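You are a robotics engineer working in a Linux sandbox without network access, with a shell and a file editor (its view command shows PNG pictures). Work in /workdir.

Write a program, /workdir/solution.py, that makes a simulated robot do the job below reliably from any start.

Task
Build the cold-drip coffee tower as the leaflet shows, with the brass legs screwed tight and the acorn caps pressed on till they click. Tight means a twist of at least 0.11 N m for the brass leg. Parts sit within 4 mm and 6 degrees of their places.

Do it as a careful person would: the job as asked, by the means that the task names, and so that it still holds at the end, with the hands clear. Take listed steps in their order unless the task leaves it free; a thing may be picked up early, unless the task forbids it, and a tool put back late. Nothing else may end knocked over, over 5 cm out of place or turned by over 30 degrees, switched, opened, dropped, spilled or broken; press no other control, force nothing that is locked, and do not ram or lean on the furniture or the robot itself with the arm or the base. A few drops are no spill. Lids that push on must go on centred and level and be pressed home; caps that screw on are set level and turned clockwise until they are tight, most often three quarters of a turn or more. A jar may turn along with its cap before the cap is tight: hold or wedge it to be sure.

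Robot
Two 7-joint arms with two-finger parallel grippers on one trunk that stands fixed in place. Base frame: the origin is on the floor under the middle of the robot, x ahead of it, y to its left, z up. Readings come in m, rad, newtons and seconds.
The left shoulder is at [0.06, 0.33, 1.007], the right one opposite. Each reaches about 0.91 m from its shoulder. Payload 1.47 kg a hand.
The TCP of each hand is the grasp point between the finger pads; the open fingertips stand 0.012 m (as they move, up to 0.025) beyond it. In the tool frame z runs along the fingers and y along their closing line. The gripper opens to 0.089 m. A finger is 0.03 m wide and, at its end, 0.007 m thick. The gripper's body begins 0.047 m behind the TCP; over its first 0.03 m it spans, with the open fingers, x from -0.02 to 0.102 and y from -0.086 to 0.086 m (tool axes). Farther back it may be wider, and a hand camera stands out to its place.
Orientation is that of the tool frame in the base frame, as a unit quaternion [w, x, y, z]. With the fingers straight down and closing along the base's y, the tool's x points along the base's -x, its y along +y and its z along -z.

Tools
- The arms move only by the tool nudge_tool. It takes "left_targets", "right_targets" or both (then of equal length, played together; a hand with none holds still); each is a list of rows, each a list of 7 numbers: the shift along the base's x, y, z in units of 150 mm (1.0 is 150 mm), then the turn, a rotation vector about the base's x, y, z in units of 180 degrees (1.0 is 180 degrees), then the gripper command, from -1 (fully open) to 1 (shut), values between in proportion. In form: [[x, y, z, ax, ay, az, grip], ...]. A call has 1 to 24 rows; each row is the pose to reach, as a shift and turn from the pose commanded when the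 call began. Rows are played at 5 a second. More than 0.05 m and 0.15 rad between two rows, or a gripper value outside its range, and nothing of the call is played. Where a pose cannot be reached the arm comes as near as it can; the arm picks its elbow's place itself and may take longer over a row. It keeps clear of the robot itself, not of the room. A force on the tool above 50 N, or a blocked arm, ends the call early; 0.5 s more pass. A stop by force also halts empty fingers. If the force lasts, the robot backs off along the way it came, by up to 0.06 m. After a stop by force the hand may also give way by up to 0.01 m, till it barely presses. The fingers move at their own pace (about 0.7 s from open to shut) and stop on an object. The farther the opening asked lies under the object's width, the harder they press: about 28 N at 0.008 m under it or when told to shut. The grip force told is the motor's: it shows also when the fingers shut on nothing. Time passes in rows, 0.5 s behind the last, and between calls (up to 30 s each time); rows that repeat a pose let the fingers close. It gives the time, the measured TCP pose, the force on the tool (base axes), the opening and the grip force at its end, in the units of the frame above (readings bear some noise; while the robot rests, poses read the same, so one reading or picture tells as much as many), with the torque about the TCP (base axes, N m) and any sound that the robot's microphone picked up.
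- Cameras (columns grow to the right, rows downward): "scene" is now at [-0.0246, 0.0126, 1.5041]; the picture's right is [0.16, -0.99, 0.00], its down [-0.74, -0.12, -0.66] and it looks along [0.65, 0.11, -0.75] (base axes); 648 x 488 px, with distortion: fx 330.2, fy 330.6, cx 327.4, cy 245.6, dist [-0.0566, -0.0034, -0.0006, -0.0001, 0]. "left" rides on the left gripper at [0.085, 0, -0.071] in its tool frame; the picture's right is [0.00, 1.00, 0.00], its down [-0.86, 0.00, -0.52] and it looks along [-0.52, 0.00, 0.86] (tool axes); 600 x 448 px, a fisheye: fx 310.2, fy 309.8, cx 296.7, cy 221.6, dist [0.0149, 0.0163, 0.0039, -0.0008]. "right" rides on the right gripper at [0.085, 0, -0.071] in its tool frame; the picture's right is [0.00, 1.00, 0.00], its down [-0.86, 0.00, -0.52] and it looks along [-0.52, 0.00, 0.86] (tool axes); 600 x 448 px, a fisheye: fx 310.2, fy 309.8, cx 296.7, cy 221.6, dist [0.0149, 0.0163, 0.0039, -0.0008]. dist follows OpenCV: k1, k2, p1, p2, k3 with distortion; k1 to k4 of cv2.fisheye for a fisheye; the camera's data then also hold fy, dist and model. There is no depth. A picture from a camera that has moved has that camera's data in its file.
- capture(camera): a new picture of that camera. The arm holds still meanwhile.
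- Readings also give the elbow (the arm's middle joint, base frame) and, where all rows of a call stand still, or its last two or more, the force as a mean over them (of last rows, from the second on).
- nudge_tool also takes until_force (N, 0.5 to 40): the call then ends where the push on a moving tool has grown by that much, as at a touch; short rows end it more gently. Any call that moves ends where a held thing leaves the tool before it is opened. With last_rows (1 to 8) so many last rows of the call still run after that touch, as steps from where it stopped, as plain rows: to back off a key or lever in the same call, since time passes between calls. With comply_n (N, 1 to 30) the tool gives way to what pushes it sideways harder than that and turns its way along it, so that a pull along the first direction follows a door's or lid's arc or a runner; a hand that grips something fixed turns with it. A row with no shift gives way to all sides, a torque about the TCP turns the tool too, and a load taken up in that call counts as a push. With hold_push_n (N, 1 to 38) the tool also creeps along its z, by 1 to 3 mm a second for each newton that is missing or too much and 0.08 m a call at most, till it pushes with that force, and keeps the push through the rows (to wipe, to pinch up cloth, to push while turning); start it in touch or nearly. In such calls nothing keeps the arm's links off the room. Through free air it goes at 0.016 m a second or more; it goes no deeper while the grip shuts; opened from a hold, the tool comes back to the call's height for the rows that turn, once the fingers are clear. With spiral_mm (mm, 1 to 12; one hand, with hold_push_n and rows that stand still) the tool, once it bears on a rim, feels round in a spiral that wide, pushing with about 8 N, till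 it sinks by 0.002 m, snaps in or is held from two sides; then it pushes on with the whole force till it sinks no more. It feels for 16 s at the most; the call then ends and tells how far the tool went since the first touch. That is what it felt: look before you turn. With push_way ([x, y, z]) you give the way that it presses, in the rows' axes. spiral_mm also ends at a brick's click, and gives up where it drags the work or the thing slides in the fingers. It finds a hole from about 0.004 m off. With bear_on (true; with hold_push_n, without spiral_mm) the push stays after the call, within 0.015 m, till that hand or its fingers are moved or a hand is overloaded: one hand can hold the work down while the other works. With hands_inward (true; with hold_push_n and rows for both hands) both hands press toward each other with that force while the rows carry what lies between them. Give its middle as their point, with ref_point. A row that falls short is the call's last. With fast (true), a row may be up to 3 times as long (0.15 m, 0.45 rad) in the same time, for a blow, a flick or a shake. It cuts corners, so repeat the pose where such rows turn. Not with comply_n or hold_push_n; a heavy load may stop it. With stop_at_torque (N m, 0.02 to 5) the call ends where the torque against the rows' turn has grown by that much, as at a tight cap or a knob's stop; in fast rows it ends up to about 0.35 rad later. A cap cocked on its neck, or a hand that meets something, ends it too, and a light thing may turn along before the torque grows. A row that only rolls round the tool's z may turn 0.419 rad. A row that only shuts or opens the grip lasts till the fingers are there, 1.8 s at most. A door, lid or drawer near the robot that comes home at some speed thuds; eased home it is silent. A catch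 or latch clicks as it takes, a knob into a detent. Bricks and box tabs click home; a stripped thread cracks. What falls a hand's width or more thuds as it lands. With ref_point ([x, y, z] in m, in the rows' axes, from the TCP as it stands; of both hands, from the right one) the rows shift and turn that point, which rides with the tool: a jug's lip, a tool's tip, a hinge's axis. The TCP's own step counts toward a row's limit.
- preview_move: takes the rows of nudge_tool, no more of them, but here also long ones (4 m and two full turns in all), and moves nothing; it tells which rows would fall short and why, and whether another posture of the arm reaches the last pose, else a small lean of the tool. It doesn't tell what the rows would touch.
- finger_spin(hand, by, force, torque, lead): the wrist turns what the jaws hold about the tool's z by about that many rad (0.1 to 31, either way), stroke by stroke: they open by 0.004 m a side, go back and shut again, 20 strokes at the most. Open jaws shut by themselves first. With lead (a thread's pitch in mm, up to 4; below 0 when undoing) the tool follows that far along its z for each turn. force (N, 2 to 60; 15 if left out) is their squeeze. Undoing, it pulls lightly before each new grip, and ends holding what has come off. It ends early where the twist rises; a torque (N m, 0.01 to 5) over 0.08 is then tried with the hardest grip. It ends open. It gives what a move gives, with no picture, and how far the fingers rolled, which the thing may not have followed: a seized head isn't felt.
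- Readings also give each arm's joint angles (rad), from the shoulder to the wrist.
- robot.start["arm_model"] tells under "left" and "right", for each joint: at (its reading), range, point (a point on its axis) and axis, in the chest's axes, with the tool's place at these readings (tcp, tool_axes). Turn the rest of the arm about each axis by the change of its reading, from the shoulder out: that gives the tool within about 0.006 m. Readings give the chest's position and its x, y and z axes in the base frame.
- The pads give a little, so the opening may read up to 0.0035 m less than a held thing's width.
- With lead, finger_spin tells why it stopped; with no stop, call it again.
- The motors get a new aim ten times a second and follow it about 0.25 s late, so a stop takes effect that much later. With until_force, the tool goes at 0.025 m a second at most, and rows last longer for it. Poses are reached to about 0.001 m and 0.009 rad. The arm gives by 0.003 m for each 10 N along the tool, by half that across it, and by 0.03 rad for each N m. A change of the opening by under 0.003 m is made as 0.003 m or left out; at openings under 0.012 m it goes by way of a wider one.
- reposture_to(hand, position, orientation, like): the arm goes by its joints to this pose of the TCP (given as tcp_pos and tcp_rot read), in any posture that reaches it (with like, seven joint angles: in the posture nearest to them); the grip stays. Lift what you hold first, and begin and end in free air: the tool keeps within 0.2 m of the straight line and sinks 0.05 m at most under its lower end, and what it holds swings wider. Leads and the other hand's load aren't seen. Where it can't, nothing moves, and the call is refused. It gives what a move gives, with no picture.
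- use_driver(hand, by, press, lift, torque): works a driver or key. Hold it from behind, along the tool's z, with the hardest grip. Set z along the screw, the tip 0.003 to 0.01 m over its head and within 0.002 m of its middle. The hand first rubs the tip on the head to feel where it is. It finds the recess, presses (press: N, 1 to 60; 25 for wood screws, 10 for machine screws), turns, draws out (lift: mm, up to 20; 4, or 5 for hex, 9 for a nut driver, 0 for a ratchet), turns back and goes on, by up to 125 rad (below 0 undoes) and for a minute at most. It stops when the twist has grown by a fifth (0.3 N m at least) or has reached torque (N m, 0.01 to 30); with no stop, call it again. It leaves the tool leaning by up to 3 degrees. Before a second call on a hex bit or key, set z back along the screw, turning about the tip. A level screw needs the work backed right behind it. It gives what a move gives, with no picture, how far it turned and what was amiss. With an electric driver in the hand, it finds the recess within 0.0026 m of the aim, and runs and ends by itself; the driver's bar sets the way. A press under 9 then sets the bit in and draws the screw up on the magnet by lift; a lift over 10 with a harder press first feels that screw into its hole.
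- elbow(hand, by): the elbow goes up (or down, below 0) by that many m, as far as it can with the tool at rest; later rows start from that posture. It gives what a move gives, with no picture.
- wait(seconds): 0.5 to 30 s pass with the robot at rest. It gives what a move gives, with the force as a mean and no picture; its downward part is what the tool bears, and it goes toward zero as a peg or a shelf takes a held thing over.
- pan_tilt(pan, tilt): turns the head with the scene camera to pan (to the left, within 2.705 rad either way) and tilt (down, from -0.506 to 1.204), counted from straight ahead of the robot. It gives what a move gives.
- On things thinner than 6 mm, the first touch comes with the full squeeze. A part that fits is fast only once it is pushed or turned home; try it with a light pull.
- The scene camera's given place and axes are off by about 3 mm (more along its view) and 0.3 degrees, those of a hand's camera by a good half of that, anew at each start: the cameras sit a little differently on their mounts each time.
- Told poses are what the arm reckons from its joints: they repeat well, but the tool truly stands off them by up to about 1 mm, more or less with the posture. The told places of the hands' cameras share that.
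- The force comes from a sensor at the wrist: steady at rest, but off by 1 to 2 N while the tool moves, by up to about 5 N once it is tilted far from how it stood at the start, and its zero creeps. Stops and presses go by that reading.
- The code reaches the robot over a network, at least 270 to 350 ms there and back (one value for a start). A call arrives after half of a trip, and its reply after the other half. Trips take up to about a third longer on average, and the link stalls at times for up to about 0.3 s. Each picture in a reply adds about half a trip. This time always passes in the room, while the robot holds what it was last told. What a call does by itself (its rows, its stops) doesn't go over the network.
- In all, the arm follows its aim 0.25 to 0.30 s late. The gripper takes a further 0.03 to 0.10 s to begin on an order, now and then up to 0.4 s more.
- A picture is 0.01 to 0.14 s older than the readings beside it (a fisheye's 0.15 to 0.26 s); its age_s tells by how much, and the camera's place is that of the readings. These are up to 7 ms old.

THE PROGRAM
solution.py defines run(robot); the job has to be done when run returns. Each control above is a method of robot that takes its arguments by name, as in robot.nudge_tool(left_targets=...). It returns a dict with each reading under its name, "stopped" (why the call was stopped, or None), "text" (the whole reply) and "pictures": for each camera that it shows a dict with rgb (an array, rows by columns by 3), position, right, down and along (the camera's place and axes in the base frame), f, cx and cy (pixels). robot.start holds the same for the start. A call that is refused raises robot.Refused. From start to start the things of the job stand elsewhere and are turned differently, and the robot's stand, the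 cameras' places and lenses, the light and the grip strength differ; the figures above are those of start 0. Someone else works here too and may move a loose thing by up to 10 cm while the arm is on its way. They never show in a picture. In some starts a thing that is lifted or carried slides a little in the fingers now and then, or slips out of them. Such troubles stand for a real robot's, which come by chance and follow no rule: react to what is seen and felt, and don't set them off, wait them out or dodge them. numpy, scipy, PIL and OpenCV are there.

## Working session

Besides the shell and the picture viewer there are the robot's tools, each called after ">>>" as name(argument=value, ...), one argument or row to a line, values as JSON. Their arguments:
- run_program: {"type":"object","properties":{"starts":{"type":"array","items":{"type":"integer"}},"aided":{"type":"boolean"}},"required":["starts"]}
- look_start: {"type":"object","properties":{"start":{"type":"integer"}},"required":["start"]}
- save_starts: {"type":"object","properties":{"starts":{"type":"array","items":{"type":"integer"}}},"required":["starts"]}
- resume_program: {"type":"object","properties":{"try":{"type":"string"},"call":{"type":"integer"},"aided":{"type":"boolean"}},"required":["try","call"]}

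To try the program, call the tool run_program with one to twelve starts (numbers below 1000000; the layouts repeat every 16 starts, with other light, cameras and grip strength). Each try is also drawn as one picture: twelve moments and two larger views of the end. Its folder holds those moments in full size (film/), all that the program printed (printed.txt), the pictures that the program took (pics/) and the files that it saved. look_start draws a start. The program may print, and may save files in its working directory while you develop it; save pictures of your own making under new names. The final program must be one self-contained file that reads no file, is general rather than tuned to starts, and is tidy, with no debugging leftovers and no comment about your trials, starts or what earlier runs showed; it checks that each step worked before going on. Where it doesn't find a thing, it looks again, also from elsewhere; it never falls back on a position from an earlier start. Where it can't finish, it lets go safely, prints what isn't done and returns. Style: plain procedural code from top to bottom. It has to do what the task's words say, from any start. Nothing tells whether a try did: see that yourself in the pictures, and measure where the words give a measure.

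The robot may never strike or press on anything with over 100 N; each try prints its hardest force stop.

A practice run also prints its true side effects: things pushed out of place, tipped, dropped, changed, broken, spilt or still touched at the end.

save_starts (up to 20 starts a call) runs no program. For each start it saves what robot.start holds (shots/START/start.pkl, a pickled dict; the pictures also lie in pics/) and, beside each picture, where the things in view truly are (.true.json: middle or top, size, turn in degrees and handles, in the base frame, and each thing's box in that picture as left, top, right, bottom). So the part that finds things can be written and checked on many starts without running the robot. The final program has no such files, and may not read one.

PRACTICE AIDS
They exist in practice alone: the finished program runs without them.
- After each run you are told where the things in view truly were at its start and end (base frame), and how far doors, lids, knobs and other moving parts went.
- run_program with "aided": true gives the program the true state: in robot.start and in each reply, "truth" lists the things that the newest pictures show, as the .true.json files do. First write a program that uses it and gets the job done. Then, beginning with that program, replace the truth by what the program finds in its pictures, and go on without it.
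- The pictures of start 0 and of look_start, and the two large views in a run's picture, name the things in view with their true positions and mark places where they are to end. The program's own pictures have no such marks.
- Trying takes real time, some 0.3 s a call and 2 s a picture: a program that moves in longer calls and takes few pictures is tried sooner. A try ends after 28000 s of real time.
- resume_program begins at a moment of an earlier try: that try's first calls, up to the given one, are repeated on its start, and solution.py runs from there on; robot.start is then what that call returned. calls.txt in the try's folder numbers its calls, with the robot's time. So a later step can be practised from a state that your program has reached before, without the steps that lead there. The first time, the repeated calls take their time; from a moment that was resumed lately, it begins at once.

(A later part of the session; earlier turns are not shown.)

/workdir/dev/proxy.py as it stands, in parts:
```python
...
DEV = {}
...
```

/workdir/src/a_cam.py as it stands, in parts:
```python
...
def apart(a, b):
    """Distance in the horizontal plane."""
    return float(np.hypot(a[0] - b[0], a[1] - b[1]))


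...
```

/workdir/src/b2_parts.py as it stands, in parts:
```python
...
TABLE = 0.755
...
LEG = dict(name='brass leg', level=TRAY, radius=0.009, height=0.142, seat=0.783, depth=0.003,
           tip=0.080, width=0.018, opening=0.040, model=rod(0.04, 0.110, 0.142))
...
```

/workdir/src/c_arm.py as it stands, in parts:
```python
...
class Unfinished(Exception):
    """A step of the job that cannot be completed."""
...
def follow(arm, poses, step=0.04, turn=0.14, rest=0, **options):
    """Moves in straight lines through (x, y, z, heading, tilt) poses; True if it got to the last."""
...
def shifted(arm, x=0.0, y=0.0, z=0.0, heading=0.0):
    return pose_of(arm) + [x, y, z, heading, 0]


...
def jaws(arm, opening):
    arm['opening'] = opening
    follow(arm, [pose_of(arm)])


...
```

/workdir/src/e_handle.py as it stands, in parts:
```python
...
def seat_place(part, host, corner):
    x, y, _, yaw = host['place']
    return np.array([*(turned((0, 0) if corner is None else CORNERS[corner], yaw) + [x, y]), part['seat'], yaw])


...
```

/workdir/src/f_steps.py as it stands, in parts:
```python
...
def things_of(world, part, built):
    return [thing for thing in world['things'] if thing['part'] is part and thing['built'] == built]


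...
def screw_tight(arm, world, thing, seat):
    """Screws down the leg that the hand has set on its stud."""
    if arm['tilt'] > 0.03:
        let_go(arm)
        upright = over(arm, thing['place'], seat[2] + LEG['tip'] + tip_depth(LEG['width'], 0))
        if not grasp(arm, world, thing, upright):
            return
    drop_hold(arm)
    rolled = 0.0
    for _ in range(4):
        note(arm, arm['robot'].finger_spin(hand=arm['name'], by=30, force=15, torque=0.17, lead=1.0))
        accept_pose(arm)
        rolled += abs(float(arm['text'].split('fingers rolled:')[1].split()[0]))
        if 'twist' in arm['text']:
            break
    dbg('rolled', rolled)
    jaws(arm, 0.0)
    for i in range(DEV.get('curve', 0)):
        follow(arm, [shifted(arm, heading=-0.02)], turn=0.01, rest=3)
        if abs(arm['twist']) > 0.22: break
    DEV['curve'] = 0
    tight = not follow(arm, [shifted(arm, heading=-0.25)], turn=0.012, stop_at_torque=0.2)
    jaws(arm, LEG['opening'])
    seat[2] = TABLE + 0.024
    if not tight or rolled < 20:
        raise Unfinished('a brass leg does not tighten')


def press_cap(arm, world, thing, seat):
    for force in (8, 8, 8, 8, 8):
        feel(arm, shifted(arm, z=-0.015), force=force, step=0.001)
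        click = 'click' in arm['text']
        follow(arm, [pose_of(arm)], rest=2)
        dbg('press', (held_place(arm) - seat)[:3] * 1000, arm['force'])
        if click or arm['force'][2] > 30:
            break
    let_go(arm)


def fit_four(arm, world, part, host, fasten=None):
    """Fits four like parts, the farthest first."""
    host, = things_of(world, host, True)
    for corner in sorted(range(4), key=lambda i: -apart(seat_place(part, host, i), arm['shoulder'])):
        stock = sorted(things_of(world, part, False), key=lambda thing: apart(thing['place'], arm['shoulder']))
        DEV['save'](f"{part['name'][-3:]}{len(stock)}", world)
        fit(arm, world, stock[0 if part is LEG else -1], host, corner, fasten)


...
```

```bash
cd /workdir; cat src/a_cam.py src/b1_vis.py src/b2_parts.py
```

```text
"""Builds the cold-drip coffee tower of the leaflet with both arms.

Lengths are in metres and angles in radians, in the robot's base frame. The
place of a part is [x, y, z of its foot, yaw].
"""
import cv2
import numpy as np
from scipy.spatial.transform import Rotation

UP = np.array([0.0, 0.0, 1.0])


# ---------------------------------------------------------------- geometry

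def wrap(angle, period=2 * np.pi):
    return (angle + period / 2) % period - period / 2


def direction(angle):
    return np.array([np.cos(angle), np.sin(angle)])


def turned(xy, angle):
    c, s = np.cos(angle), np.sin(angle)
    return np.array([c * xy[0] - s * xy[1], s * xy[0] + c * xy[1]])


def apart(a, b):
    """Distance in the horizontal plane."""
    return float(np.hypot(a[0] - b[0], a[1] - b[1]))


def project(view, points):
    """Pixels at which a view shows points of the base frame."""
    q = (points - view['position']) @ view['axes'].T
    k = view['dist']
    if view['model'] == 'fisheye':
        r = np.hypot(q[..., 0], q[..., 1]) + 1e-9
        t = np.arctan2(r, q[..., 2])
        t2 = np.minimum(t * t, 2.5)
        s = t * (1 + t2 * (k[0] + t2 * (k[1] + t2 * (k[2] + t2 * k[3])))) / r
        x, y = q[..., 0] * s, q[..., 1] * s
    else:
        depth = np.maximum(q[..., 2], 1e-3)
        a, b = q[..., 0] / depth, q[..., 1] / depth
        r2 = np.minimum(a * a + b * b, 3.0)
        s = 1 + r2 * (k[0] + r2 * (k[1] + r2 * k[4]))
        x = a * s + 2 * k[2] * a * b + k[3] * (r2 + 2 * a * a)
        y = b * s + k[2] * (r2 + 2 * b * b) + 2 * k[3] * a * b
    return np.stack([view['f'] * x + view['cx'], view['fy'] * y + view['cy']], -1)


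def sample(image, pixels):
    """Bilinear values of an image at an array of pixels; zero outside it."""
    flat = pixels.reshape(-1, 2).astype(np.float32)
    grid = np.pad(flat, ((0, -len(flat) % 1024), (0, 0))).reshape(-1, 1024, 2)
    values = cv2.remap(image, grid, None, cv2.INTER_LINEAR)
    values = values.reshape(-1, *image.shape[2:])[:len(flat)]
    return values.reshape(*pixels.shape[:-1], *image.shape[2:])


def remounted(view, error):
    """The view with its camera shifted and turned, in its own axes, from where it was told to be."""
    position, axes = view['told']
    return {**view, 'position': position + error[:3] @ axes,
            'axes': Rotation.from_rotvec(error[3:]).as_matrix().T @ axes}

# ------------------------------------------------------------- edge models
# A model is an array of short edge pieces, each a pair of points
# (x, y, z, u, v, w): x, y, z in the part's own axes, and an offset from there
# that faces the camera: u level towards it, v level across, w up in the picture.

def pieces(points):
    points = np.asarray(points, float)
    return np.stack([points[:-1], points[1:]], 1)


def rim(radius, z, at=(0, 0), arc=(-180, 180), count=None):
    """A level circle; the arc is counted in degrees from the side nearest the camera."""
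    count = count or int(np.clip(radius * 1300, 12, 48) * (arc[1] - arc[0]) / 360)
    return pieces([[*at, z, radius * np.cos(a), radius * np.sin(a), 0]
                   for a in np.radians(np.linspace(*arc, count + 1))])


def flanks(radius, low, high, at=(0, 0)):
    """Both outlines of an upright cylinder."""
    heights = np.linspace(low, high, max(3, int((high - low) / 0.006) + 1))
    return np.vstack([pieces([[*at, z, 0, v, 0] for z in heights]) for v in (-radius, radius)])


def dome(radius, z):
    """The upper outline of a ball."""
    return pieces([[0, 0, z, 0, radius * np.cos(a), radius * np.sin(a)]
                   for a in np.linspace(0, np.pi, 13)])


def oblong(half_x, half_y, z, count=14):
    corners = np.array([[1, 1], [-1, 1], [-1, -1], [1, -1], [1, 1]]) * [half_x, half_y]
    return np.vstack([pieces([[*(a + (b - a) * t), z, 0, 0, 0] for t in np.linspace(0.03, 0.97, count + 1)])
                      for a, b in zip(corners[:-1], corners[1:])])


def placed(model, at, z):
    return model + [at[0], at[1], z, 0, 0, 0]


def outline(view, model, places):
    """Middles and unit normals, in the picture, of a model's pieces at each of the places."""
    places = np.atleast_2d(places)[:, :, None, None]
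    x, y, z, u, v, w = np.moveaxis(model, -1, 0)
    c, s = np.cos(places[:, 3]), np.sin(places[:, 3])
    px, py, pz = places[:, 0] + c * x - s * y, places[:, 1] + s * x + c * y, places[:, 2] + z
    dx, dy, dz = view['position'][0] - px, view['position'][1] - py, view['position'][2] - pz
    level = np.hypot(dx, dy) + 1e-9
    dx, dy, far = dx / level, dy / level, np.hypot(level, dz)
    u = u - w * dz / far
    points = np.stack([px + u * dx - v * dy, py + u * dy + v * dx, pz + w * level / far], -1)
    pixels = project(view, points)
    along = pixels[:, :, 1] - pixels[:, :, 0]
    along /= np.linalg.norm(along, axis=-1, keepdims=True) + 1e-9
    return pixels.mean(2), np.stack([-along[..., 1], along[..., 0]], -1)


# ------------------------------------------------------------------ seeing

FAINT = 0.3


def prepare(picture, clear=None):
    """A picture with its colour gradients and a field of edge directions."""
    image = np.sqrt(picture['rgb'].astype(np.float32) + 8)
    image = cv2.GaussianBlur(image * (11 / np.percentile(image, 70)), (0, 0), 0.7)
    gx = cv2.Sobel(image, cv2.CV_32F, 1, 0, scale=1 / 8)
    gy = cv2.Sobel(image, cv2.CV_32F, 0, 1, scale=1 / 8)
    xx, yy, xy = (gx * gx).sum(2), (gy * gy).sum(2), (gx * gy).sum(2)
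    if clear is None:
        clear = np.ones(xx.shape, np.float32)
    field = np.dstack([xx - yy, 2 * xy]) * (clear / (xx + yy + FAINT ** 2))[..., None]
    axes = np.array([picture['right'], picture['down'], picture['along']])
    return {**picture, 'axes': axes, 'told': (np.array(picture['position']), axes),
            'gx': gx, 'gy': gy, 'field': field, 'clear': clear}


def match(views, model, places, blur=0.0):
    """How well the edges of the views agree with a model at each place, up to 1."""
    places = np.atleast_2d(places)
    total, seen = np.zeros(len(places)), np.zeros(len(places))
    for view in views:
        field = cv2.GaussianBlur(view['field'], (0, 0), blur) if blur else view['field']
        image = np.dstack([field, view['clear']])
        for i in range(0, len(places), 2000):
            middle, n = outline(view, model, places[i:i + 2000])
            f = sample(image, middle)
            total[i:i + 2000] += (f[..., 0] * (n[..., 0] ** 2 - n[..., 1] ** 2)
                                  + f[..., 1] * 2 * n[..., 0] * n[..., 1]).sum(1)
            seen[i:i + 2000] += f[..., 2].sum(1)
    return total / np.maximum(seen, 0.55 * len(model) * len(views) ** 0.5)


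def nearest_edges(view, model, place, reach):
    """For each piece, the edge pixel that lies across from it, its normal and a weight."""
    middle, normal = (a[0] for a in outline(view, model, place))
    steps = np.arange(-reach, reach + 0.01, 0.25)
    pixels = middle[:, None] + steps[None, :, None] * normal[:, None]
    gx, gy = sample(view['gx'], pixels), sample(view['gy'], pixels)
    nx, ny = normal[:, 0, None, None], normal[:, 1, None, None]
    across = np.linalg.norm(gx * nx + gy * ny, axis=-1)
    along = np.linalg.norm(gy * nx - gx * ny, axis=-1)
    smooth = cv2.GaussianBlur(across, (9, 1), 1.6, borderType=cv2.BORDER_REPLICATE)
    inner = smooth[:, 1:-1]
    peak = (inner > smooth[:, :-2]) & (inner >= smooth[:, 2:]) & (across > 1.5 * along)[:, 1:-1]
    merit = peak * np.sqrt(inner) * np.exp(-0.7 * (steps[1:-1] / reach) ** 2)
    rows, best = np.arange(len(model)), merit.argmax(1) + 1
    before, top, after = (smooth[rows, best + k] for k in (-1, 0, 1))
    offset = steps[best] + 0.125 * np.clip((after - before) / (2 * top - before - after + 1e-9), -1, 1)
    weight = (merit.max(1) > 0) * top ** 2 / (top ** 2 + FAINT ** 2) * (sample(view['clear'], middle) > 0.99)
    return middle + offset[:, None] * normal, normal, weight


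def fit_edges(scene, start, spread, reaches=(4, 2.5, 1.5)):
    """Fits parameters to edges. scene(parameters) lists (view, model, place); spread is their prior."""
    start, spread = np.array(start, float), np.array(spread, float)
    free = np.eye(len(start))[spread > 0] * spread
    steps = np.zeros(len(free))

    def middles(trial):
        return np.vstack([outline(*item)[0][0] for item in scene(start + trial @ free)])

    for reach in reaches:
        edges = [nearest_edges(*item, reach) for item in scene(start + steps @ free)]
        points, normals, weights = (np.concatenate(column) for column in zip(*edges))
        here = middles(steps)
        gaps = ((points - here) * normals).sum(1)
        slopes = np.stack([((middles(steps + 0.01 * unit) - here) * normals).sum(1) * 100
                           for unit in np.eye(len(free))], 1)
        change, trust = np.zeros(len(free)), weights
        for _ in range(8):
            change = np.linalg.solve((slopes.T * trust) @ slopes + 0.25 * np.eye(len(free)),
                                     (slopes.T * trust) @ gaps - 0.25 * steps)
            trust = weights / (1 + ((gaps - slopes @ change) / (0.3 * reach)) ** 2)
        steps = steps + change
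    return start + steps @ free


def refine(views, model, place, spread=(0.005, 0.005, 0, 0), **options):
    """The place near the given one that fits best, and its match."""
    place = fit_edges(lambda p: [(view, model, p) for view in views], place, spread, **options)
    return place, float(match(views, model, place)[0])


def grid_around(place, radius, step):
    line = np.arange(-int(radius / step), int(radius / step) + 1) * step
    x, y = np.meshgrid(line, line)
    inside = x * x + y * y <= radius * radius * 1.01
    return np.asarray(place, float) + np.stack([x[inside], y[inside], 0 * x[inside], 0 * x[inside]], 1)


def search(views, model, around, radius, count=1, spacing=0.012):
    """The best places of a model within a radius, as (place, match), best first."""
    distance = min(np.linalg.norm(view['position'] - around[:3] - model[..., 2].mean() * UP) for view in views)
    step = np.clip(distance / 110, 0.001, 0.004)
    places = grid_around(around, radius, step)
    scores = match(views, model, places, blur=1.3)
    found = []
    for _ in range(count + 3):
        best = places[scores.argmax()]
        scores[np.hypot(*(places - best)[:, :2].T) < spacing] = -1
        near = grid_around(best, 1.5 * step, step / 3)
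        found.append(refine(views, model, near[match(views, model, near).argmax()], reaches=(2, 1.5)))
        if scores.max() < 0:
            break
    found.sort(key=lambda item: -item[1])
    kept = []
    for place, score in found:
        if all(apart(place, other) > spacing for other, _ in kept):
            kept.append((place, score))
    return kept[:count]

# ------------------------------------------------------------------- parts

TABLE = 0.755
TRAY = 0.761
CORNERS = np.array([[1, 1], [-1, 1], [-1, -1], [1, -1]]) * [0.058, 0.048]
NEAR_SIDE, FAR_SIDE = (-85, 85), (95, 265)


def at_corners(model, z=0.0):
    return np.vstack([placed(model, corner, z) for corner in CORNERS])


def pin(low, high):
    return np.vstack([rim(0.0037, high - 0.001, arc=FAR_SIDE, count=8), flanks(0.0039, low + 0.003, high - 0.002)])


def rod(bare, shoulder, top):
    return np.vstack([flanks(0.0088, bare, shoulder), rim(0.009, shoulder, arc=(-140, 140), count=16),
                      pin(shoulder, top)])


def shelf(hole):
    return np.vstack([oblong(0.075, 0.065, 0.012), rim(hole, 0.012), at_corners(rim(0.0047, 0.012))])


# level: where the foot stands at first; seat: where it stands in the tower; depth: how far it goes in;
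# tip: height of the fingertips over the foot in the grip; width and opening: of the jaws, shut and open.
RING = np.vstack([rim(0.0417, 0.0285), rim(0.039, 0.0285)])
BASE = dict(name='base', level=TABLE, half=(0.085, 0.075), height=0.031, core=RING,
            model=np.vstack([oblong(0.0841, 0.0741, 0.024, count=24), RING, at_corners(rim(0.002, 0.031))]))
LEG = dict(name='brass leg', level=TRAY, radius=0.009, height=0.142, seat=0.783, depth=0.003,
           tip=0.080, width=0.018, opening=0.040, model=rod(0.04, 0.110, 0.142))
CARAFE = dict(name='carafe', level=TRAY, radius=0.036, height=0.080, seat=0.779, depth=0.005,
              tip=0.063, width=0.052, opening=0.074,
              model=np.vstack([rim(0.0267, 0.08), rim(0.023, 0.08), rim(0.0268, 0.0645, arc=(-70, 70)),
                               rim(0.036, 0.049, arc=NEAR_SIDE), rim(0.036, 0, arc=(-70, 70))]))
WIDE = dict(name='wide-hole shelf', level=0.779, half=(0.075, 0.065), height=0.012, seat=0.889, depth=0.032,
            tip=0.001, width=0.039, opening=0.054, core=rim(0.026, 0.012), model=shelf(0.026))
CUP = dict(name='grounds cup', level=TRAY, radius=0.032, height=0.068, seat=0.883, depth=0.018,
           tip=0.042, width=0.050, opening=0.072,
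           model=np.vstack([rim(0.0254, 0.068), rim(0.0222, 0.068), rim(0.032, 0.022, arc=(-110, 110)),
                            rim(0.025, 0.026, arc=NEAR_SIDE)]))
FILTER = dict(name='stem filter', level=TRAY, radius=0.018, height=0.082, seat=0.886, depth=0.065,
              tip=0.069, width=0.0135, opening=0.036,
              model=np.vstack([rim(0.018, 0.005), rim(0.0066, 0.081, arc=FAR_SIDE, count=10),
                               rim(0.0066, 0.069, arc=NEAR_SIDE, count=10), flanks(0.0066, 0.07, 0.08)]))
POST = dict(name='black post', level=TRAY, radius=0.009, height=0.116, seat=0.901, depth=0.020,
            tip=0.055, width=0.018, opening=0.040, model=rod(0.035, 0.095, 0.116))
NARROW = dict(name='narrow-hole shelf', level=0.779, half=(0.075, 0.065), height=0.012, seat=0.996, depth=0.021,
              tip=0.001, width=0.0473, opening=0.061, core=rim(0.0177, 0.012), model=shelf(0.0177))
CAP = dict(name='acorn cap', level=TRAY, radius=0.009, height=0.021, seat=1.008, depth=0.009,
           tip=0.0025, width=0.017, opening=0.034,
           model=np.vstack([dome(0.0085, 0.012), flanks(0.0086, 0.001, 0.012),
                            rim(0.0086, 0, arc=NEAR_SIDE, count=10)]))
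TANK = dict(name='drip tank', level=TRAY, radius=0.036, height=0.100, seat=0.990, depth=0.018,
            tip=0.072, width=0.072, opening=0.089,
            model=np.vstack([rim(0.0364, 0.1), rim(0.0334, 0.1), rim(0.036, 0.0216), rim(0.0167, 0.0234)]))
LID = dict(name='lid', level=TRAY, radius=0.037, height=0.033, seat=1.082, depth=0.008,
           tip=0.018, width=0.017, opening=0.040,
           model=np.vstack([rim(0.0372, 0.014, arc=FAR_SIDE), rim(0.0372, 0.011, arc=NEAR_SIDE), rim(0.0063, 0.033)]))
PIN_TOP = np.vstack([pin(-0.012, 0), rim(0.003, 0)])
GOOD_MATCH = 0.42


def find(views, part, around, radius, count=1):
    """Up to count places of a part within a radius, as (place, match), best first."""
    if 'core' not in part:
        return search(views, part['model'], around, radius, count)
    found = []
    for place, _ in search(views, part['core'], around, radius, count + 2):
        places = place + np.outer(np.arange(0, np.pi, 0.012) - place[3], [0, 0, 0, 1])
        best = places[match(views, part['model'], places, blur=1.0).argmax()]
        found.append(refine(views, part['model'], best, spread=(0.005, 0.005, 0, 0.03)))
    return sorted(found, key=lambda item: -item[1])[:count]


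def find_trays(view):
    """The corners of the two teal trays, the left one first."""
    step = 0.004
    x, y = np.meshgrid(np.arange(0.25, 1.05, step), np.arange(-0.8, 0.8, step))
    colour = sample(view['rgb'].astype(np.float32), project(view, np.dstack([x, y, 0 * x + TRAY])))
    red, green, blue = np.moveaxis(colour + 4, -1, 0)
    teal = ((green > 1.12 * red) & (blue > 1.05 * red)).astype(np.uint8)
    teal = cv2.morphologyEx(teal, cv2.MORPH_CLOSE, np.ones((3, 3)))
    contours = cv2.findContours(teal, cv2.RETR_EXTERNAL, cv2.CHAIN_APPROX_SIMPLE)[0]
    boxes = sorted((cv2.minAreaRect(c) for c in contours), key=lambda box: -box[1][0] * box[1][1])[:2]
    trays = [cv2.boxPoints(box) * step + [x.min(), y.min()] for box in boxes if min(box[1]) * step > 0.15]
    return sorted(trays, key=lambda corners: -corners[:, 1].mean())


def fit_mount(views, things, mount, reaches):
    """The camera's mounting error that makes its views agree about the (part, place) things."""
    seen = [[i for i, view in enumerate(views) if in_view(view, part, place)] for part, place in things]

    def scene(values):
        moved = [remounted(view, values[:6]) for view in views]
        return [(moved[i], part['model'], place + [dx, dy, 0, turn])
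                for (part, place), indices, (dx, dy, turn) in zip(things, seen, values[6:].reshape(-1, 3))
                for i in indices]

    spread = [0.002, 0.002, 0.003, 0.0013, 0.0013, 0.0013] + [0.005, 0.005, 0.03] * len(things)
    return fit_edges(scene, [*mount, *np.zeros(3 * len(things))], spread, reaches)[:6]


def in_view(view, part, place):
    middles = outline(view, part['model'], place)[0]
    return apart(view['position'], place) < 0.27 and sample(view['clear'], middles).mean() > 0.5


def track(views, part, place, radius=0.008, height=0.0):
    """A part's place near where it is expected, and its match; height is the doubt about its z."""
    place = search(views, part['model'], place, radius, spacing=radius)[0][0]
    return refine(views, part['model'], place, (0.003, 0.003, height, 0.03 * ('half' in part)), reaches=(3, 2, 1.5))
```

```bash
cd /workdir; cat dev/build.py dev/proxy.py dev/vt.py; ls runs; ls runs/014_start3
```

```text
import sys, glob, pickle
s = '\n\n'.join(open(f).read().rstrip('\n') + '\n' for f in sorted(glob.glob('/workdir/src/*.py'))) + open('/workdir/dev/proxy.py').read()
args = sys.argv[1:]
if args and args[0][0].isdigit():
    st = pickle.load(open(f'/workdir/runs/{args[0]}/saves.pkl', 'rb'))[args[1]]
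    s += f"RESUME = '{pickle.dumps(st).hex()}'\n"; print('resume at call', st['n']); args = args[2:]
s += '\n'.join(args) + '\n'
open('/workdir/solution.py', 'w').write(s); compile(s, 'solution.py', 'exec')


# ---- development only
import pickle as _pk, traceback as _tb, time as _tm
class Proxy:
    def __init__(s, robot):
        s.r = robot; s.start = robot.start; s.n = 0; s.meta = []; s.last = dict(robot.start); s.truth = robot.start.get('truth', [])
        s.log = open('log.txt', 'w'); s.Refused = robot.Refused
    def __getattr__(s, name):
        def f(**kw):
            r = getattr(s.r, name)(**kw); s.n += 1
            s.last.update({k: v for k, v in r.items() if k != 'pictures'})
            if name == 'capture':
                s.truth = r.get('truth', [])
                s.meta.append(dict(n=s.n, cam=kw['camera'], tag=DEV.get('tag'), truth=s.truth, read={k: v for k, v in s.last.items() if k.startswith(kw['camera'])}))
                s.say(f"{s.n:4d} capture {kw['camera']} #{len(s.meta) - 1}")
            elif name != 'preview_move':
                h = kw.get('hand') or ('left' if 'left_targets' in kw else 'right')
                extra = [l for l in r['text'].split('\n') if not l.startswith(('time', 'left_', 'right_', 'chest', 'head', 'left joints', 'right joints', 'stops so far', 'stopped'))]
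                st = (r['stopped'] or '').split('; the commanded')[0].replace('the force on the tool changed by as much as was asked', 'TOUCH').replace('stopped in ', '')
                opts = {k: v for k, v in kw.items() if not k.endswith('targets') and k not in ('hand', 'push_way')}
                s.say(f"{s.n:4d} {r['time']:6.1f} {h[0]} {' '.join('%.1f' % (1000 * x) for x in r[h + '_tcp_pos'])} F{r[h + '_contact_force']} Tz{r[h + '_wrist_torque'][2]} gap{r[h + '_finger_gap'] * 1000:.1f} J6,7 {np.round(r[h + '_joint angles'][5:], 1).tolist()} {opts or ''} {st[:130]} {extra or ''}")
            return r
        return f
    def say(s, t):
        s.log.write(t + '\n'); s.log.flush()
DEV = {}
def dbg(*a):
    np.set_printoptions(precision=4, suppress=True)
    DEV['p'].say('     > ' + ' '.join(('%.4g' % x) if isinstance(x, float) else str(x) for x in a))
_run = run
def run(robot):
    p = DEV['p'] = Proxy(robot)
    try: _run(p)
    except Exception:
        t = _tb.format_exc(); p.say(t); print(t[-900:])
    _pk.dump(p.meta, open('meta.pkl', 'wb'))
_TN = {'carafe': 'cold brew carafe', 'lid': 'drip tank lid', 'base': 'coffee tower base'}
def TRUTH(part, place, heading=0.0):
    T = [t for t in DEV['p'].truth if t['name'] == _TN.get(part['name'], part['name'])]
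    if not T: return ''
    t = min(T, key=lambda t: apart(t['centre'], place) + abs(t['foot_top_z'][0] - place[2]))
    d = turned(np.array(t['centre'][:2]) - place[:2], -heading) * 1000
    return 'TRUE-est %.1f %.1f z%.1f tilt %s' % (*d, (t['foot_top_z'][0] - place[2]) * 1000, t['tilt']) + (' yaw %.1f' % np.degrees(wrap(np.radians(t['yaw']) - place[3], np.pi)) if 'half' in part else '')
_PARTS = {p['name']: p for p in (BASE, LEG, CARAFE, WIDE, CUP, FILTER, POST, NARROW, CAP, TANK, LID)}
def _save(name, world):
    dbg('=====', name, 'call', DEV['p'].n)
    w = {**world, 'things': [{**t, 'part': t['part']['name']} for t in world['things']]}
    DEV.setdefault('saves', {})[name] = dict(n=DEV['p'].n, step=DEV['step'], world=_pk.dumps(w), arms=[{k: a[k] for k in ('mount', 'opening')} for a in DEV['arms']])
    _pk.dump(DEV['saves'], open('saves.pkl', 'wb'))
def _load(left, right, world):
    DEV['arms'] = left, right
    if 'RESUME' not in globals(): return 0
    s = _pk.loads(bytes.fromhex(RESUME)); world.update(_pk.loads(s['world'])); DEV['p'].n = s['n']
    for t in world['things']: t['part'] = _PARTS[t['part']]
    for a, d in zip((left, right), s['arms']): a.update(d)
    return s['step']
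DEV.update(save=_save, load=_load)
import sys, json, glob, os, pickle, time
for _f in sorted(glob.glob('/workdir/src/*.py')): exec(open(_f).read())
np.set_printoptions(precision=4, suppress=True, linewidth=200)
def dbg(*a): pass
def loadpic(path):
    d = json.load(open(path[:-4] + '.json'))
    for k in ('position', 'right', 'down', 'along', 'dist'): d[k] = np.array(d[k], float)
    d['rgb'] = cv2.imread(path)[..., ::-1].copy()
    return d
class Fake:
    def __init__(s, pic): s.pic = pic
    def capture(s, camera): return {'pictures': {camera: s.pic}}
def loadrun(run):
    run = '/workdir/runs/' + run
    M = pickle.load(open(run + '/meta.pkl', 'rb')); F = [f for f in sorted(glob.glob(run + '/pics/*.png'), key=lambda f: int(os.path.basename(f).split('_')[0])) if not os.path.basename(f).startswith('000')]
    assert len(M) == len(F), (len(M), len(F))
    for m, f in zip(M, F): m['file'] = f
    return M
def view_of(m, mount=None):
    pic = loadpic(m['file'])
    if m['cam'] == 'scene': return prepare(pic)
    arm = {'name': m['cam'], 'robot': Fake(pic), 'mount': np.zeros(6) if mount is None else mount}
    note(arm, m['read']); return look(arm)
def true(M, name):
    T = {}
    for m in M:
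        for t in m['truth']:
            if t['name'] == name: T[tuple(t['centre'])] = np.array([*t['centre'][:2], t['foot_top_z'][0], np.radians(t['yaw'])])
    return list(T.values())
def draw(view, items, zoom=4, pad=12, size=None):
    ms=[outline(view,m,p) for m,p in items]
    allp=np.vstack([m[0][0] for m in ms]); H,W=view['rgb'].shape[:2]
    lo=np.clip(allp.min(0)-pad,0,[W-20,H-20]).astype(int); hi=np.clip(allp.max(0)+pad,20,[W,H]).astype(int)
    if size:
        c=(lo+hi)/2; half=max(hi-lo)/2; zoom=size/(2*half); lo=c-half
        im=cv2.warpAffine(view['rgb'],np.array([[zoom,0,-lo[0]*zoom],[0,zoom,-lo[1]*zoom]]),(size,size),flags=cv2.INTER_CUBIC)
    else:
        im=cv2.warpAffine(view['rgb'],np.array([[zoom,0,-lo[0]*zoom],[0,zoom,-lo[1]*zoom]],float),tuple(((hi-lo)*zoom).astype(int)),flags=cv2.INTER_CUBIC)
    for (mid,n),col in zip(ms,[(255,0,255),(0,255,0),(0,255,255),(255,255,0)]*20):
        for p in mid[0]: cv2.circle(im,tuple(int(x) for x in np.clip(np.round((p-lo)*zoom*16),-1e6,1e6)),18,col,-1,cv2.LINE_AA,4)
    return im
def sheet(ims,cols,path='/workdir/v/a.png'):
    h=max(i.shape[0] for i in ims); w=max(i.shape[1] for i in ims)
    ims=[np.pad(i,((0,h-i.shape[0]),(0,w-i.shape[1]),(0,0))) for i in ims]
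    while len(ims)%cols: ims.append(ims[0]*0)
    cv2.imwrite(path,np.vstack([np.hstack(ims[i:i+cols]) for i in range(0,len(ims),cols)])[...,::-1])
002_start0
003_start0
004_start0
005_start0
006_start0
007_start0
008_start0
009_start0
009_start1
010_start1
010_start2
011_start5
012_start3
013_start1
013_start12
013_start13
013_start14
013_start4
013_start6
014_start3
calls.txt
film
film.png
log.txt
meta.pkl
pics
printed.txt
saves.pkl
solution.py
```

```bash
cd /workdir; python3 - <<'E'
import re
p='src/f_steps.py'; s=open(p).read()
a=s.index("    jaws(arm, 0.0)\n    for i in range(DEV.get('curve'"); b=s.index("def press_cap")
s=s[:a]+'''    jaws(arm, 0.0)
    idle = arm['twist']
    for _ in range(15):
        follow(arm, [shifted(arm, heading=-0.02)], turn=0.01, rest=3)
        tight = arm['twist'] - idle > 0.15
        if tight:
            break
    jaws(arm, LEG['opening'])
    seat[2] = TABLE + 0.024
    if not tight or rolled < 20:
        raise Unfinished('a brass leg does not tighten')


'''+s[b:]
s=s.replace('''        stock = sorted(things_of(world, part, False)''','''        if any(apart(thing['place'], seat_place(part, host, corner)) < 0.01 for thing in things_of(world, part, True)):
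            continue
        stock = sorted(things_of(world, part, False)''')
open(p,'w').write(s)
E
python3 dev/build.py 014_start3 screw_legs
```

```text
resume at call 56
```

>>> resume_program(
  try="014_start3",
  call=56,
  aided=true,
)

```text
start 3: the program ran to its end; ended at 756 s after 137 calls; force stops 0; side effects: none; picture: runs/015_start3/film.png
truly, at the start (base frame, m): coffee tower base middle [0.658, 0.083, 0.77], turned -6.0 degrees; wide-hole shelf middle [0.531, 0.413, 0.785], turned -87.0 degrees; narrow-hole shelf middle [0.695, 0.422, 0.785], turned -87.0 degrees; black post middle [0.479, -0.117, 0.819], turned -83.0 degrees; black post middle [0.559, -0.108, 0.819], turned -83.0 degrees; black post middle [0.638, -0.098, 0.819], turned -83.0 degrees; black post middle [0.718, -0.088, 0.819], turned -83.0 degrees; cold brew carafe middle [0.506, -0.293, 0.801], turned -83.0 degrees; grounds cup middle [0.617, -0.29, 0.795], turned -83.0 degrees; stem filter middle [0.552, -0.211, 0.802], turned -83.0 degrees; drip tank middle [0.734, -0.262, 0.811], turned -83.0 degrees; drip tank lid middle [0.685, -0.166, 0.777], turned -83.0 degrees; brass leg middle [0.501, 0.275, 0.832], turned -87.0 degrees; brass leg middle [0.58, 0.28, 0.832], turned -87.0 degrees; brass leg middle [0.66, 0.284, 0.832], turned -87.0 degrees; brass leg middle [0.74, 0.289, 0.832], turned -87.0 degrees
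truly, at the end (base frame, m): coffee tower base middle [0.558, 0.074, 0.77], turned -5.0 degrees; wide-hole shelf middle [0.531, 0.413, 0.785], turned -87.0 degrees; narrow-hole shelf middle [0.695, 0.422, 0.785], turned -87.0 degrees; black post middle [0.479, -0.117, 0.819], turned -83.0 degrees; black post middle [0.559, -0.108, 0.819], turned -83.0 degrees; black post middle [0.638, -0.098, 0.819], turned -83.0 degrees; black post middle [0.718, -0.088, 0.819], turned -83.0 degrees; cold brew carafe middle [0.558, 0.074, 0.819], turned -95.0 degrees; grounds cup middle [0.617, -0.29, 0.795], turned -83.0 degrees; stem filter middle [0.552, -0.211, 0.802], turned -83.0 degrees; drip tank middle [0.734, -0.262, 0.811], turned -83.0 degrees; drip tank lid middle [0.685, -0.166, 0.777], turned -83.0 degrees; brass leg middle [0.612, 0.021, 0.85], turned -104.0 degrees; brass leg middle [0.62, 0.117, 0.85], turned -99.0 degrees; brass leg middle [0.497, 0.031, 0.85], turned -112.0 degrees; brass leg middle [0.504, 0.126, 0.85], turned -104.0 degrees
Traceback (most recent call last):
  File "solution.py", line 1142, in run
    try: _run(p)
         ~~~~^^^
  File "solution.py", line 1107, in run
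    step(left, right, world)
    ~~~~^^^^^^^^^^^^^^^^^^^^
  File "solution.py", line 1061, in lay_wide_shelf
    fit_one(left, world, WIDE, BASE)
    ~~~~~~~^^^^^^^^^^^^^^^^^^^^^^^^^
  File "solution.py", line 1047, in fit_one
    fit(arm, world, things_of(world, part, False)[0], things_of(world, host, True)[0])
    ~~~^^^^^^^^^^^^^^^^^^^^^^^^^^^^^^^^^^^^^^^^^^^^^^^^^^^^^^^^^^^^^^^^^^^^^^^^^^^^^^^
  File "solution.py", line 870, in fit
    seat = sight_seat(arm, world, part, host, corner, put)
  File "solution.py", line 798, in sight_seat
    raise Unfinished(f"the seat of the {part['name']} cannot be seen")
<run_path>.Unfinished: the seat of the wide-hole shelf cannot be seen
```

```bash
cd /workdir; grep -v "^ *[0-9]* capture" runs/015_start3/log.txt | cut -c1-200 | tail -110
```

```text
 114  432.4 l 660.1 283.4 865.0 F[-0.1, -0.6, 0.9] Tz0.0 gap39.6 J6,7 [1.0, 0.0] {'until_force': 3}  
 115  433.7 l 660.1 283.4 865.4 F[-0.1, -0.5, 0.9] Tz0.0 gap39.6 J6,7 [1.0, 0.0]   
     > sighted brass leg [-0.2574  0.0251  0.      0.    ] 0.7841 TRUE-est -0.2 0.6 z0.0 tilt 0
 117  435.8 l 660.3 283.9 865.7 F[-0.1, -0.5, 0.7] Tz0.01 gap39.6 J6,7 [1.0, 0.0]   
 118  437.3 l 660.3 283.9 865.7 F[-0.1, -0.6, 0.8] Tz0.0 gap17.7 J6,7 [1.0, 0.0]   
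     > hold brass leg [-1.543  -0.2808] [-1.1483  0.    ] 0.4117 TRUE-est -0.2 0.1 z0.0 tilt 0
 120  440.3 l 660.4 283.6 905.8 F[0.2, -0.6, -0.4] Tz-0.01 gap17.7 J6,7 [1.1, 0.0]   
     > hold brass leg [-1.4165 -0.3479] [-0.7951  0.    ] 0.4415 TRUE-est -0.3 0.4 z-0.1 tilt 0
 122  444.7 l 468.3 48.6 911.1 F[-0.1, -0.7, -0.3] Tz0.01 gap17.7 J6,7 [1.0, 0.0]   
     > tower base [ 0.6595  0.4307  0.     -0.4063] 0.6203 TRUE-est 0.2 0.6 z0.0 tilt 0 yaw -0.3
 124  446.9 l 497.0 30.0 905.8 F[0.0, -0.5, -0.5] Tz0.0 gap17.7 J6,7 [1.0, 0.1]   
 125  448.2 l 496.9 30.2 898.5 F[-0.2, -0.7, -0.1] Tz0.0 gap17.7 J6,7 [1.0, 0.1] {'until_force': 4}  
 126  449.7 l 496.9 30.2 898.9 F[-0.4, -0.4, -0.1] Tz0.0 gap17.7 J6,7 [1.0, 0.1]   
     > hold brass leg [-1.7758 -0.5381] [-1.3667  0.    ] 0.409 TRUE-est -0.3 0.7 z-0.2 tilt 0
 128  451.6 l 496.9 30.2 898.9 F[-0.3, -0.5, 0.0] Tz0.0 gap17.7 J6,7 [1.0, 0.1]   
 129  454.2 l 496.6 30.4 887.8 F[-0.5, 0.1, 1.2] Tz0.01 gap17.7 J6,7 [0.9, 0.1] {'until_force': 4} row 8 (left hand): TOUCH 
     > over seat [-0.5471  0.2038  0.1   ]
 130  514.7 l 496.1 31.1 885.2 F[-0.4, -0.5, 0.8] Tz0.0 gap27.5 J6,7 [1.0, -3.1] {'by': 30, 'force': 15, 'torque': 0.17, 'lead': 1.0}  ['fingers rolled: 19.024', 'strokes: 7']
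 131  548.7 l 497.1 30.9 884.8 F[0.0, -0.6, 0.9] Tz0.01 gap27.5 J6,7 [1.0, -2.0] {'by': 30, 'force': 15, 'torque': 0.17, 'lead': 1.0} the twist at the wrist rose to the torque asked for ['fingers roll
     > rolled 24.44
 132  550.3 l 497.1 30.9 884.8 F[-0.1, -0.7, 1.1] Tz0.01 gap17.2 J6,7 [1.0, -2.0]   
 133  552.4 l 497.1 30.9 884.8 F[-0.3, -1.0, 1.0] Tz0.19 gap17.2 J6,7 [1.0, -2.0]   
 134  553.9 l 497.1 30.9 884.7 F[-0.3, -0.7, 0.8] Tz0.01 gap39.6 J6,7 [1.0, -2.0]   
 135  555.9 l 496.6 30.7 966.8 F[0.0, -0.5, 0.9] Tz0.0 gap39.6 J6,7 [1.2, -2.0]   
     > seated brass leg [-0.7927  0.1701 -0.3316  0.    ] 0.5401 TRUE-est 0.7 0.6 z0.3 tilt 0
     > ===== leg1 call 136
     > plan brass leg 0 take [ 0.7405  0.2877  0.866  -0.0621  0.    ] put [ 0.5049  0.1259  0.888  -0.4301  0.    ] turns 0 0
 137  560.0 l 635.8 177.2 956.8 F[-0.4, -0.4, 0.5] Tz0.0 gap39.6 J6,7 [1.2, -0.9]   
 138  563.4 l 740.9 287.7 947.9 F[-0.2, -0.1, 0.8] Tz0.0 gap39.6 J6,7 [1.4, 0.0]   
     > sighted brass leg [-0.5095  0.1676  0.      0.    ] 0.7802 TRUE-est 0.0 1.1 z0.0 tilt 0
 140  565.4 l 739.7 287.6 947.9 F[-0.4, -0.2, 0.6] Tz0.0 gap39.6 J6,7 [1.4, 0.0]   
 141  569.7 l 740.4 288.1 865.6 F[-0.5, -0.6, 0.8] Tz0.0 gap39.6 J6,7 [1.2, 0.0] {'until_force': 3}  
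 142  571.0 l 740.4 287.7 866.4 F[-0.2, -0.6, 0.7] Tz0.0 gap39.6 J6,7 [1.2, 0.0]   
     > sighted brass leg [-0.3133 -0.123   0.      0.    ] 0.8244 TRUE-est 0.3 1.2 z0.0 tilt 0
 144  573.1 l 740.4 287.7 866.4 F[-0.1, -0.7, 0.6] Tz0.0 gap39.6 J6,7 [1.2, 0.0]   
 145  574.1 l 740.4 287.7 866.4 F[0.0, -0.4, 0.8] Tz0.0 gap18.0 J6,7 [1.2, 0.0]   
     > hold brass leg [-1.0412 -0.3499] [-0.8005  0.    ] 0.4315 TRUE-est 0.3 1.3 z0.0 tilt 0
 147  577.1 l 739.5 288.4 906.0 F[-0.4, -0.6, -0.5] Tz-0.01 gap18.0 J6,7 [1.3, 0.0]   
     > hold brass leg [-1.0412 -0.2318] [-0.8099  0.    ] 0.4332 TRUE-est 1.2 0.6 z-0.6 tilt 0
 149  581.6 l 473.6 140.2 911.0 F[-0.2, -0.2, -0.8] Tz0.0 gap18.0 J6,7 [0.9, 0.0]   
     > tower base [-0.1139 -0.3908  0.     -0.1774] 0.7098 TRUE-est 0.3 1.0 z0.0 tilt 0 yaw -0.3
 151  583.8 l 505.4 125.3 905.8 F[-0.3, -0.4, -0.4] Tz0.0 gap18.0 J6,7 [1.0, 0.0]   
 152  585.1 l 505.5 125.8 899.0 F[-0.1, -0.4, -0.4] Tz0.0 gap18.0 J6,7 [0.9, 0.0] {'until_force': 4}  
 153  586.6 l 505.6 125.7 899.3 F[-0.3, -0.5, -0.5] Tz0.0 gap18.0 J6,7 [0.9, 0.0]   
     > hold brass leg [-0.8343 -0.4443] [-0.8609  0.    ] 0.4098 TRUE-est 1.0 0.4 z0.1 tilt 0
 155  588.6 l 505.8 125.2 899.6 F[-0.2, -0.3, -0.4] Tz0.0 gap18.0 J6,7 [0.9, 0.0]   
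 156  591.0 l 504.9 125.4 888.6 F[-0.6, -0.3, 0.8] Tz0.01 gap18.0 J6,7 [0.9, 0.0] {'until_force': 4} row 8 (left hand): TOUCH 
     > over seat [-0.5735  0.1676  0.2   ]
 157  650.8 l 505.0 125.7 884.5 F[0.2, -0.2, 0.7] Tz0.0 gap27.5 J6,7 [0.9, -2.7] {'by': 30, 'force': 15, 'torque': 0.17, 'lead': 1.0}  ['fingers rolled: 18.5', 'strokes: 7']
 158  692.3 l 503.8 126.0 884.0 F[-0.4, -0.1, 0.8] Tz-0.01 gap27.5 J6,7 [0.9, -0.0] {'by': 30, 'force': 15, 'torque': 0.17, 'lead': 1.0} the twist at the wrist rose to the torque asked for ['fingers r
     > rolled 24.84
 159  693.9 l 503.8 126.0 884.0 F[-0.2, -0.2, 0.9] Tz0.0 gap17.7 J6,7 [0.9, -0.0]   
 160  696.0 l 503.8 126.2 884.0 F[-0.5, -0.9, 0.7] Tz0.17 gap17.7 J6,7 [0.9, -0.0]   
 161  697.3 l 503.8 126.2 884.0 F[-0.4, -0.6, 0.8] Tz0.0 gap39.6 J6,7 [0.9, -0.0]   
 162  699.4 l 503.9 125.7 966.3 F[-0.4, -0.2, 0.3] Tz-0.01 gap39.6 J6,7 [1.1, -0.1]   
     > seated brass leg [-0.02   -0.4171  1.5068  0.    ] 0.5836 TRUE-est -0.8 0.9 z-1.5 tilt 0
 164  703.4 l 400.1 420.1 1099.9 F[-0.1, -0.3, 0.5] Tz-0.02 gap39.6 J6,7 [1.5, 0.0]   
     > ===== set_carafe call 164
     > plan carafe 0.2701 take [ 0.5042 -0.2941  0.847   0.0807  0.05  ] put [ 0.5587  0.073   0.865  -0.1204  0.05  ] turns 0 -0.8
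 165  707.9 r 503.8 -293.1 883.6 F[-0.2, 0.1, 0.1] Tz0.01 gap74.0 J6,7 [0.8, 0.0]   
     > sighted carafe [0.4886 0.308  0.     0.    ] 0.6871 TRUE-est 1.3 0.8 z0.0 tilt 0
 167  710.0 r 505.0 -293.1 883.5 F[0.2, 0.1, 0.3] Tz0.01 gap74.0 J6,7 [0.8, 0.0]   
 168  712.4 r 504.7 -293.2 847.2 F[-0.1, -0.6, -0.1] Tz0.02 gap74.0 J6,7 [0.7, 0.0] {'until_force': 3}  
 169  713.7 r 504.9 -293.3 847.5 F[0.0, -0.5, -0.1] Tz0.02 gap74.0 J6,7 [0.7, 0.0]   
     > sighted carafe [-0.078   0.0011  0.      0.    ] 0.5451 TRUE-est 1.4 0.8 z0.0 tilt 0
 171  715.9 r 504.9 -293.2 847.5 F[-0.1, -0.5, -0.2] Tz0.02 gap74.0 J6,7 [0.7, 0.0]   
 172  717.7 r 504.8 -294.0 846.3 F[0.0, -0.4, 0.1] Tz0.01 gap51.7 J6,7 [0.7, 0.0]   
     > hold carafe [ 0.5032 -0.3962] [0.6087 0.    ] 0.5528 TRUE-est 2.4 -0.2 z0.0 tilt 0
 174  720.6 r 504.9 -294.0 887.1 F[0.2, -0.7, -1.3] Tz0.01 gap51.7 J6,7 [0.8, -0.0]   
     > hold carafe [-0.881  -0.2836] [-3.3843  0.    ] 0.5582 TRUE-est 2.3 -0.2 z0.2 tilt 0
 176  726.0 r 498.3 79.8 1020.4 F[-0.1, -0.3, -1.3] Tz0.01 gap51.7 J6,7 [1.4, 1.1]   
     > tower base [ -2.0235  -0.0987   0.     -11.3577] 0.5239 TRUE-est 1.3 1.1 z0.0 tilt 0 yaw 0.3
 178  728.9 r 557.0 73.4 888.3 F[0.3, 0.2, -0.4] Tz0.01 gap51.7 J6,7 [1.2, 1.1]   
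 179  730.2 r 557.2 72.8 876.7 F[0.1, -0.2, -0.7] Tz0.0 gap51.7 J6,7 [1.1, 1.1] {'until_force': 4}  
 180  731.6 r 557.1 72.9 877.1 F[0.1, -0.2, -0.8] Tz0.01 gap51.7 J6,7 [1.1, 1.1]   
     > hold carafe [ 0.4406 -0.5469] [1.0619 0.    ] 0.8369 TRUE-est 2.1 0.3 z0.2 tilt 0
 182  733.6 r 557.1 72.9 877.1 F[0.2, -0.2, -0.7] Tz0.01 gap51.7 J6,7 [1.1, 1.1]   
 183  736.6 r 556.7 73.6 864.3 F[0.0, -0.4, -0.1] Tz0.0 gap51.7 J6,7 [1.1, 1.1] {'until_force': 4} row 9 (right hand): TOUCH 
     > over seat [-0.1451  0.7531 -0.    ]
 184  738.2 r 556.7 72.6 864.2 F[0.1, -0.3, -0.4] Tz0.0 gap73.6 J6,7 [1.1, 1.1]   
 185  740.0 r 556.8 72.8 901.3 F[-0.1, -0.5, -0.4] Tz0.0 gap73.6 J6,7 [1.2, 1.1]   
     > seated carafe [ 0.1819 -0.1617  0.4214  0.    ] 0.8594 TRUE-est 1.2 1.3 z-0.4 tilt 0
 187  745.7 r 399.6 -420.9 1100.2 F[0.1, -0.4, 0.1] Tz0.0 gap73.6 J6,7 [1.5, -0.1]   
     > ===== lay_wide_shelf call 187
     > plan wide-hole shelf 0.2883 take [0.5772 0.4153 0.804  1.6275 0.    ] put [ 0.5524  0.0276  0.914  -0.0931  0.    ] turns 1.464 0.4577
 188  749.9 l 555.9 73.1 965.6 F[0.0, -0.5, 0.3] Tz0.0 gap39.6 J6,7 [1.2, 0.4]   
     > tower base [1.0825 0.5808 0.     0.1967] 0.3722 TRUE-est 0.3 0.5 z0.0 tilt 0 yaw 0.3
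 190  752.8 l 556.4 72.8 995.8 F[-0.2, -0.7, 0.8] Tz-0.01 gap39.6 J6,7 [1.3, 0.4]   
     > tower base [1.681  0.2247 0.     4.418 ] 0.3425 TRUE-est -0.3 0.9 z0.0 tilt 0 yaw 0.1
 192  755.6 l 556.8 73.2 1026.4 F[0.0, -0.4, 0.5] Tz-0.01 gap39.6 J6,7 [1.3, 0.4]   
     > tower base [ 2.1097  0.4542  0.     38.8809] 0.3854 TRUE-est -0.8 0.7 z0.0 tilt 0 yaw -1.9
Traceback (most recent call last):
  File "solution.py", line 1142, in run
    try: _run(p)
         ~~~~^^^
  File "solution.py", line 1107, in run
    step(left, right, world)
    ~~~~^^^^^^^^^^^^^^^^^^^^
  File "solution.py", line 1061, in lay_wide_shelf
    fit_one(left, world, WIDE, BASE)
    ~~~~~~~^^^^^^^^^^^^^^^^^^^^^^^^^
  File "solution.py", line 1047, in fit_one
    fit(arm, world, things_of(world, part, False)[0], things_of(world, host, True)[0])
    ~~~^^^^^^^^^^^^^^^^^^^^^^^^^^^^^^^^^^^^^^^^^^^^^^^^^^^^^^^^^^^^^^^^^^^^^^^^^^^^^^^
  File "solution.py", line 870, in fit
    seat = sight_seat(arm, world, part, host, corner, put)
  File "solution.py", line 798, in sight_seat
    raise Unfinished(f"the seat of the {part['name']} cannot be seen")
<run_path>.Unfinished: the seat of the wide-hole shelf cannot be seen
```

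```bash
cd /workdir; ls runs/015_start3/pics/*.png | tail -4; python3 - <<'E'
import cv2,glob,numpy as np,os
F=sorted(glob.glob('runs/015_start3/pics/*.png'),key=lambda f:int(os.path.basename(f).split('_')[0]))
ims=[cv2.imread(f) for f in (F[-4],F[-3],F[-2],F[-1])]
cv2.imwrite('v/a.png',np.vstack([np.hstack(ims[:2]),np.hstack(ims[2:])]))
E
```

```text
runs/015_start3/pics/221_right.png
runs/015_start3/pics/224_left.png
runs/015_start3/pics/226_left.png
runs/015_start3/pics/228_left.png
```

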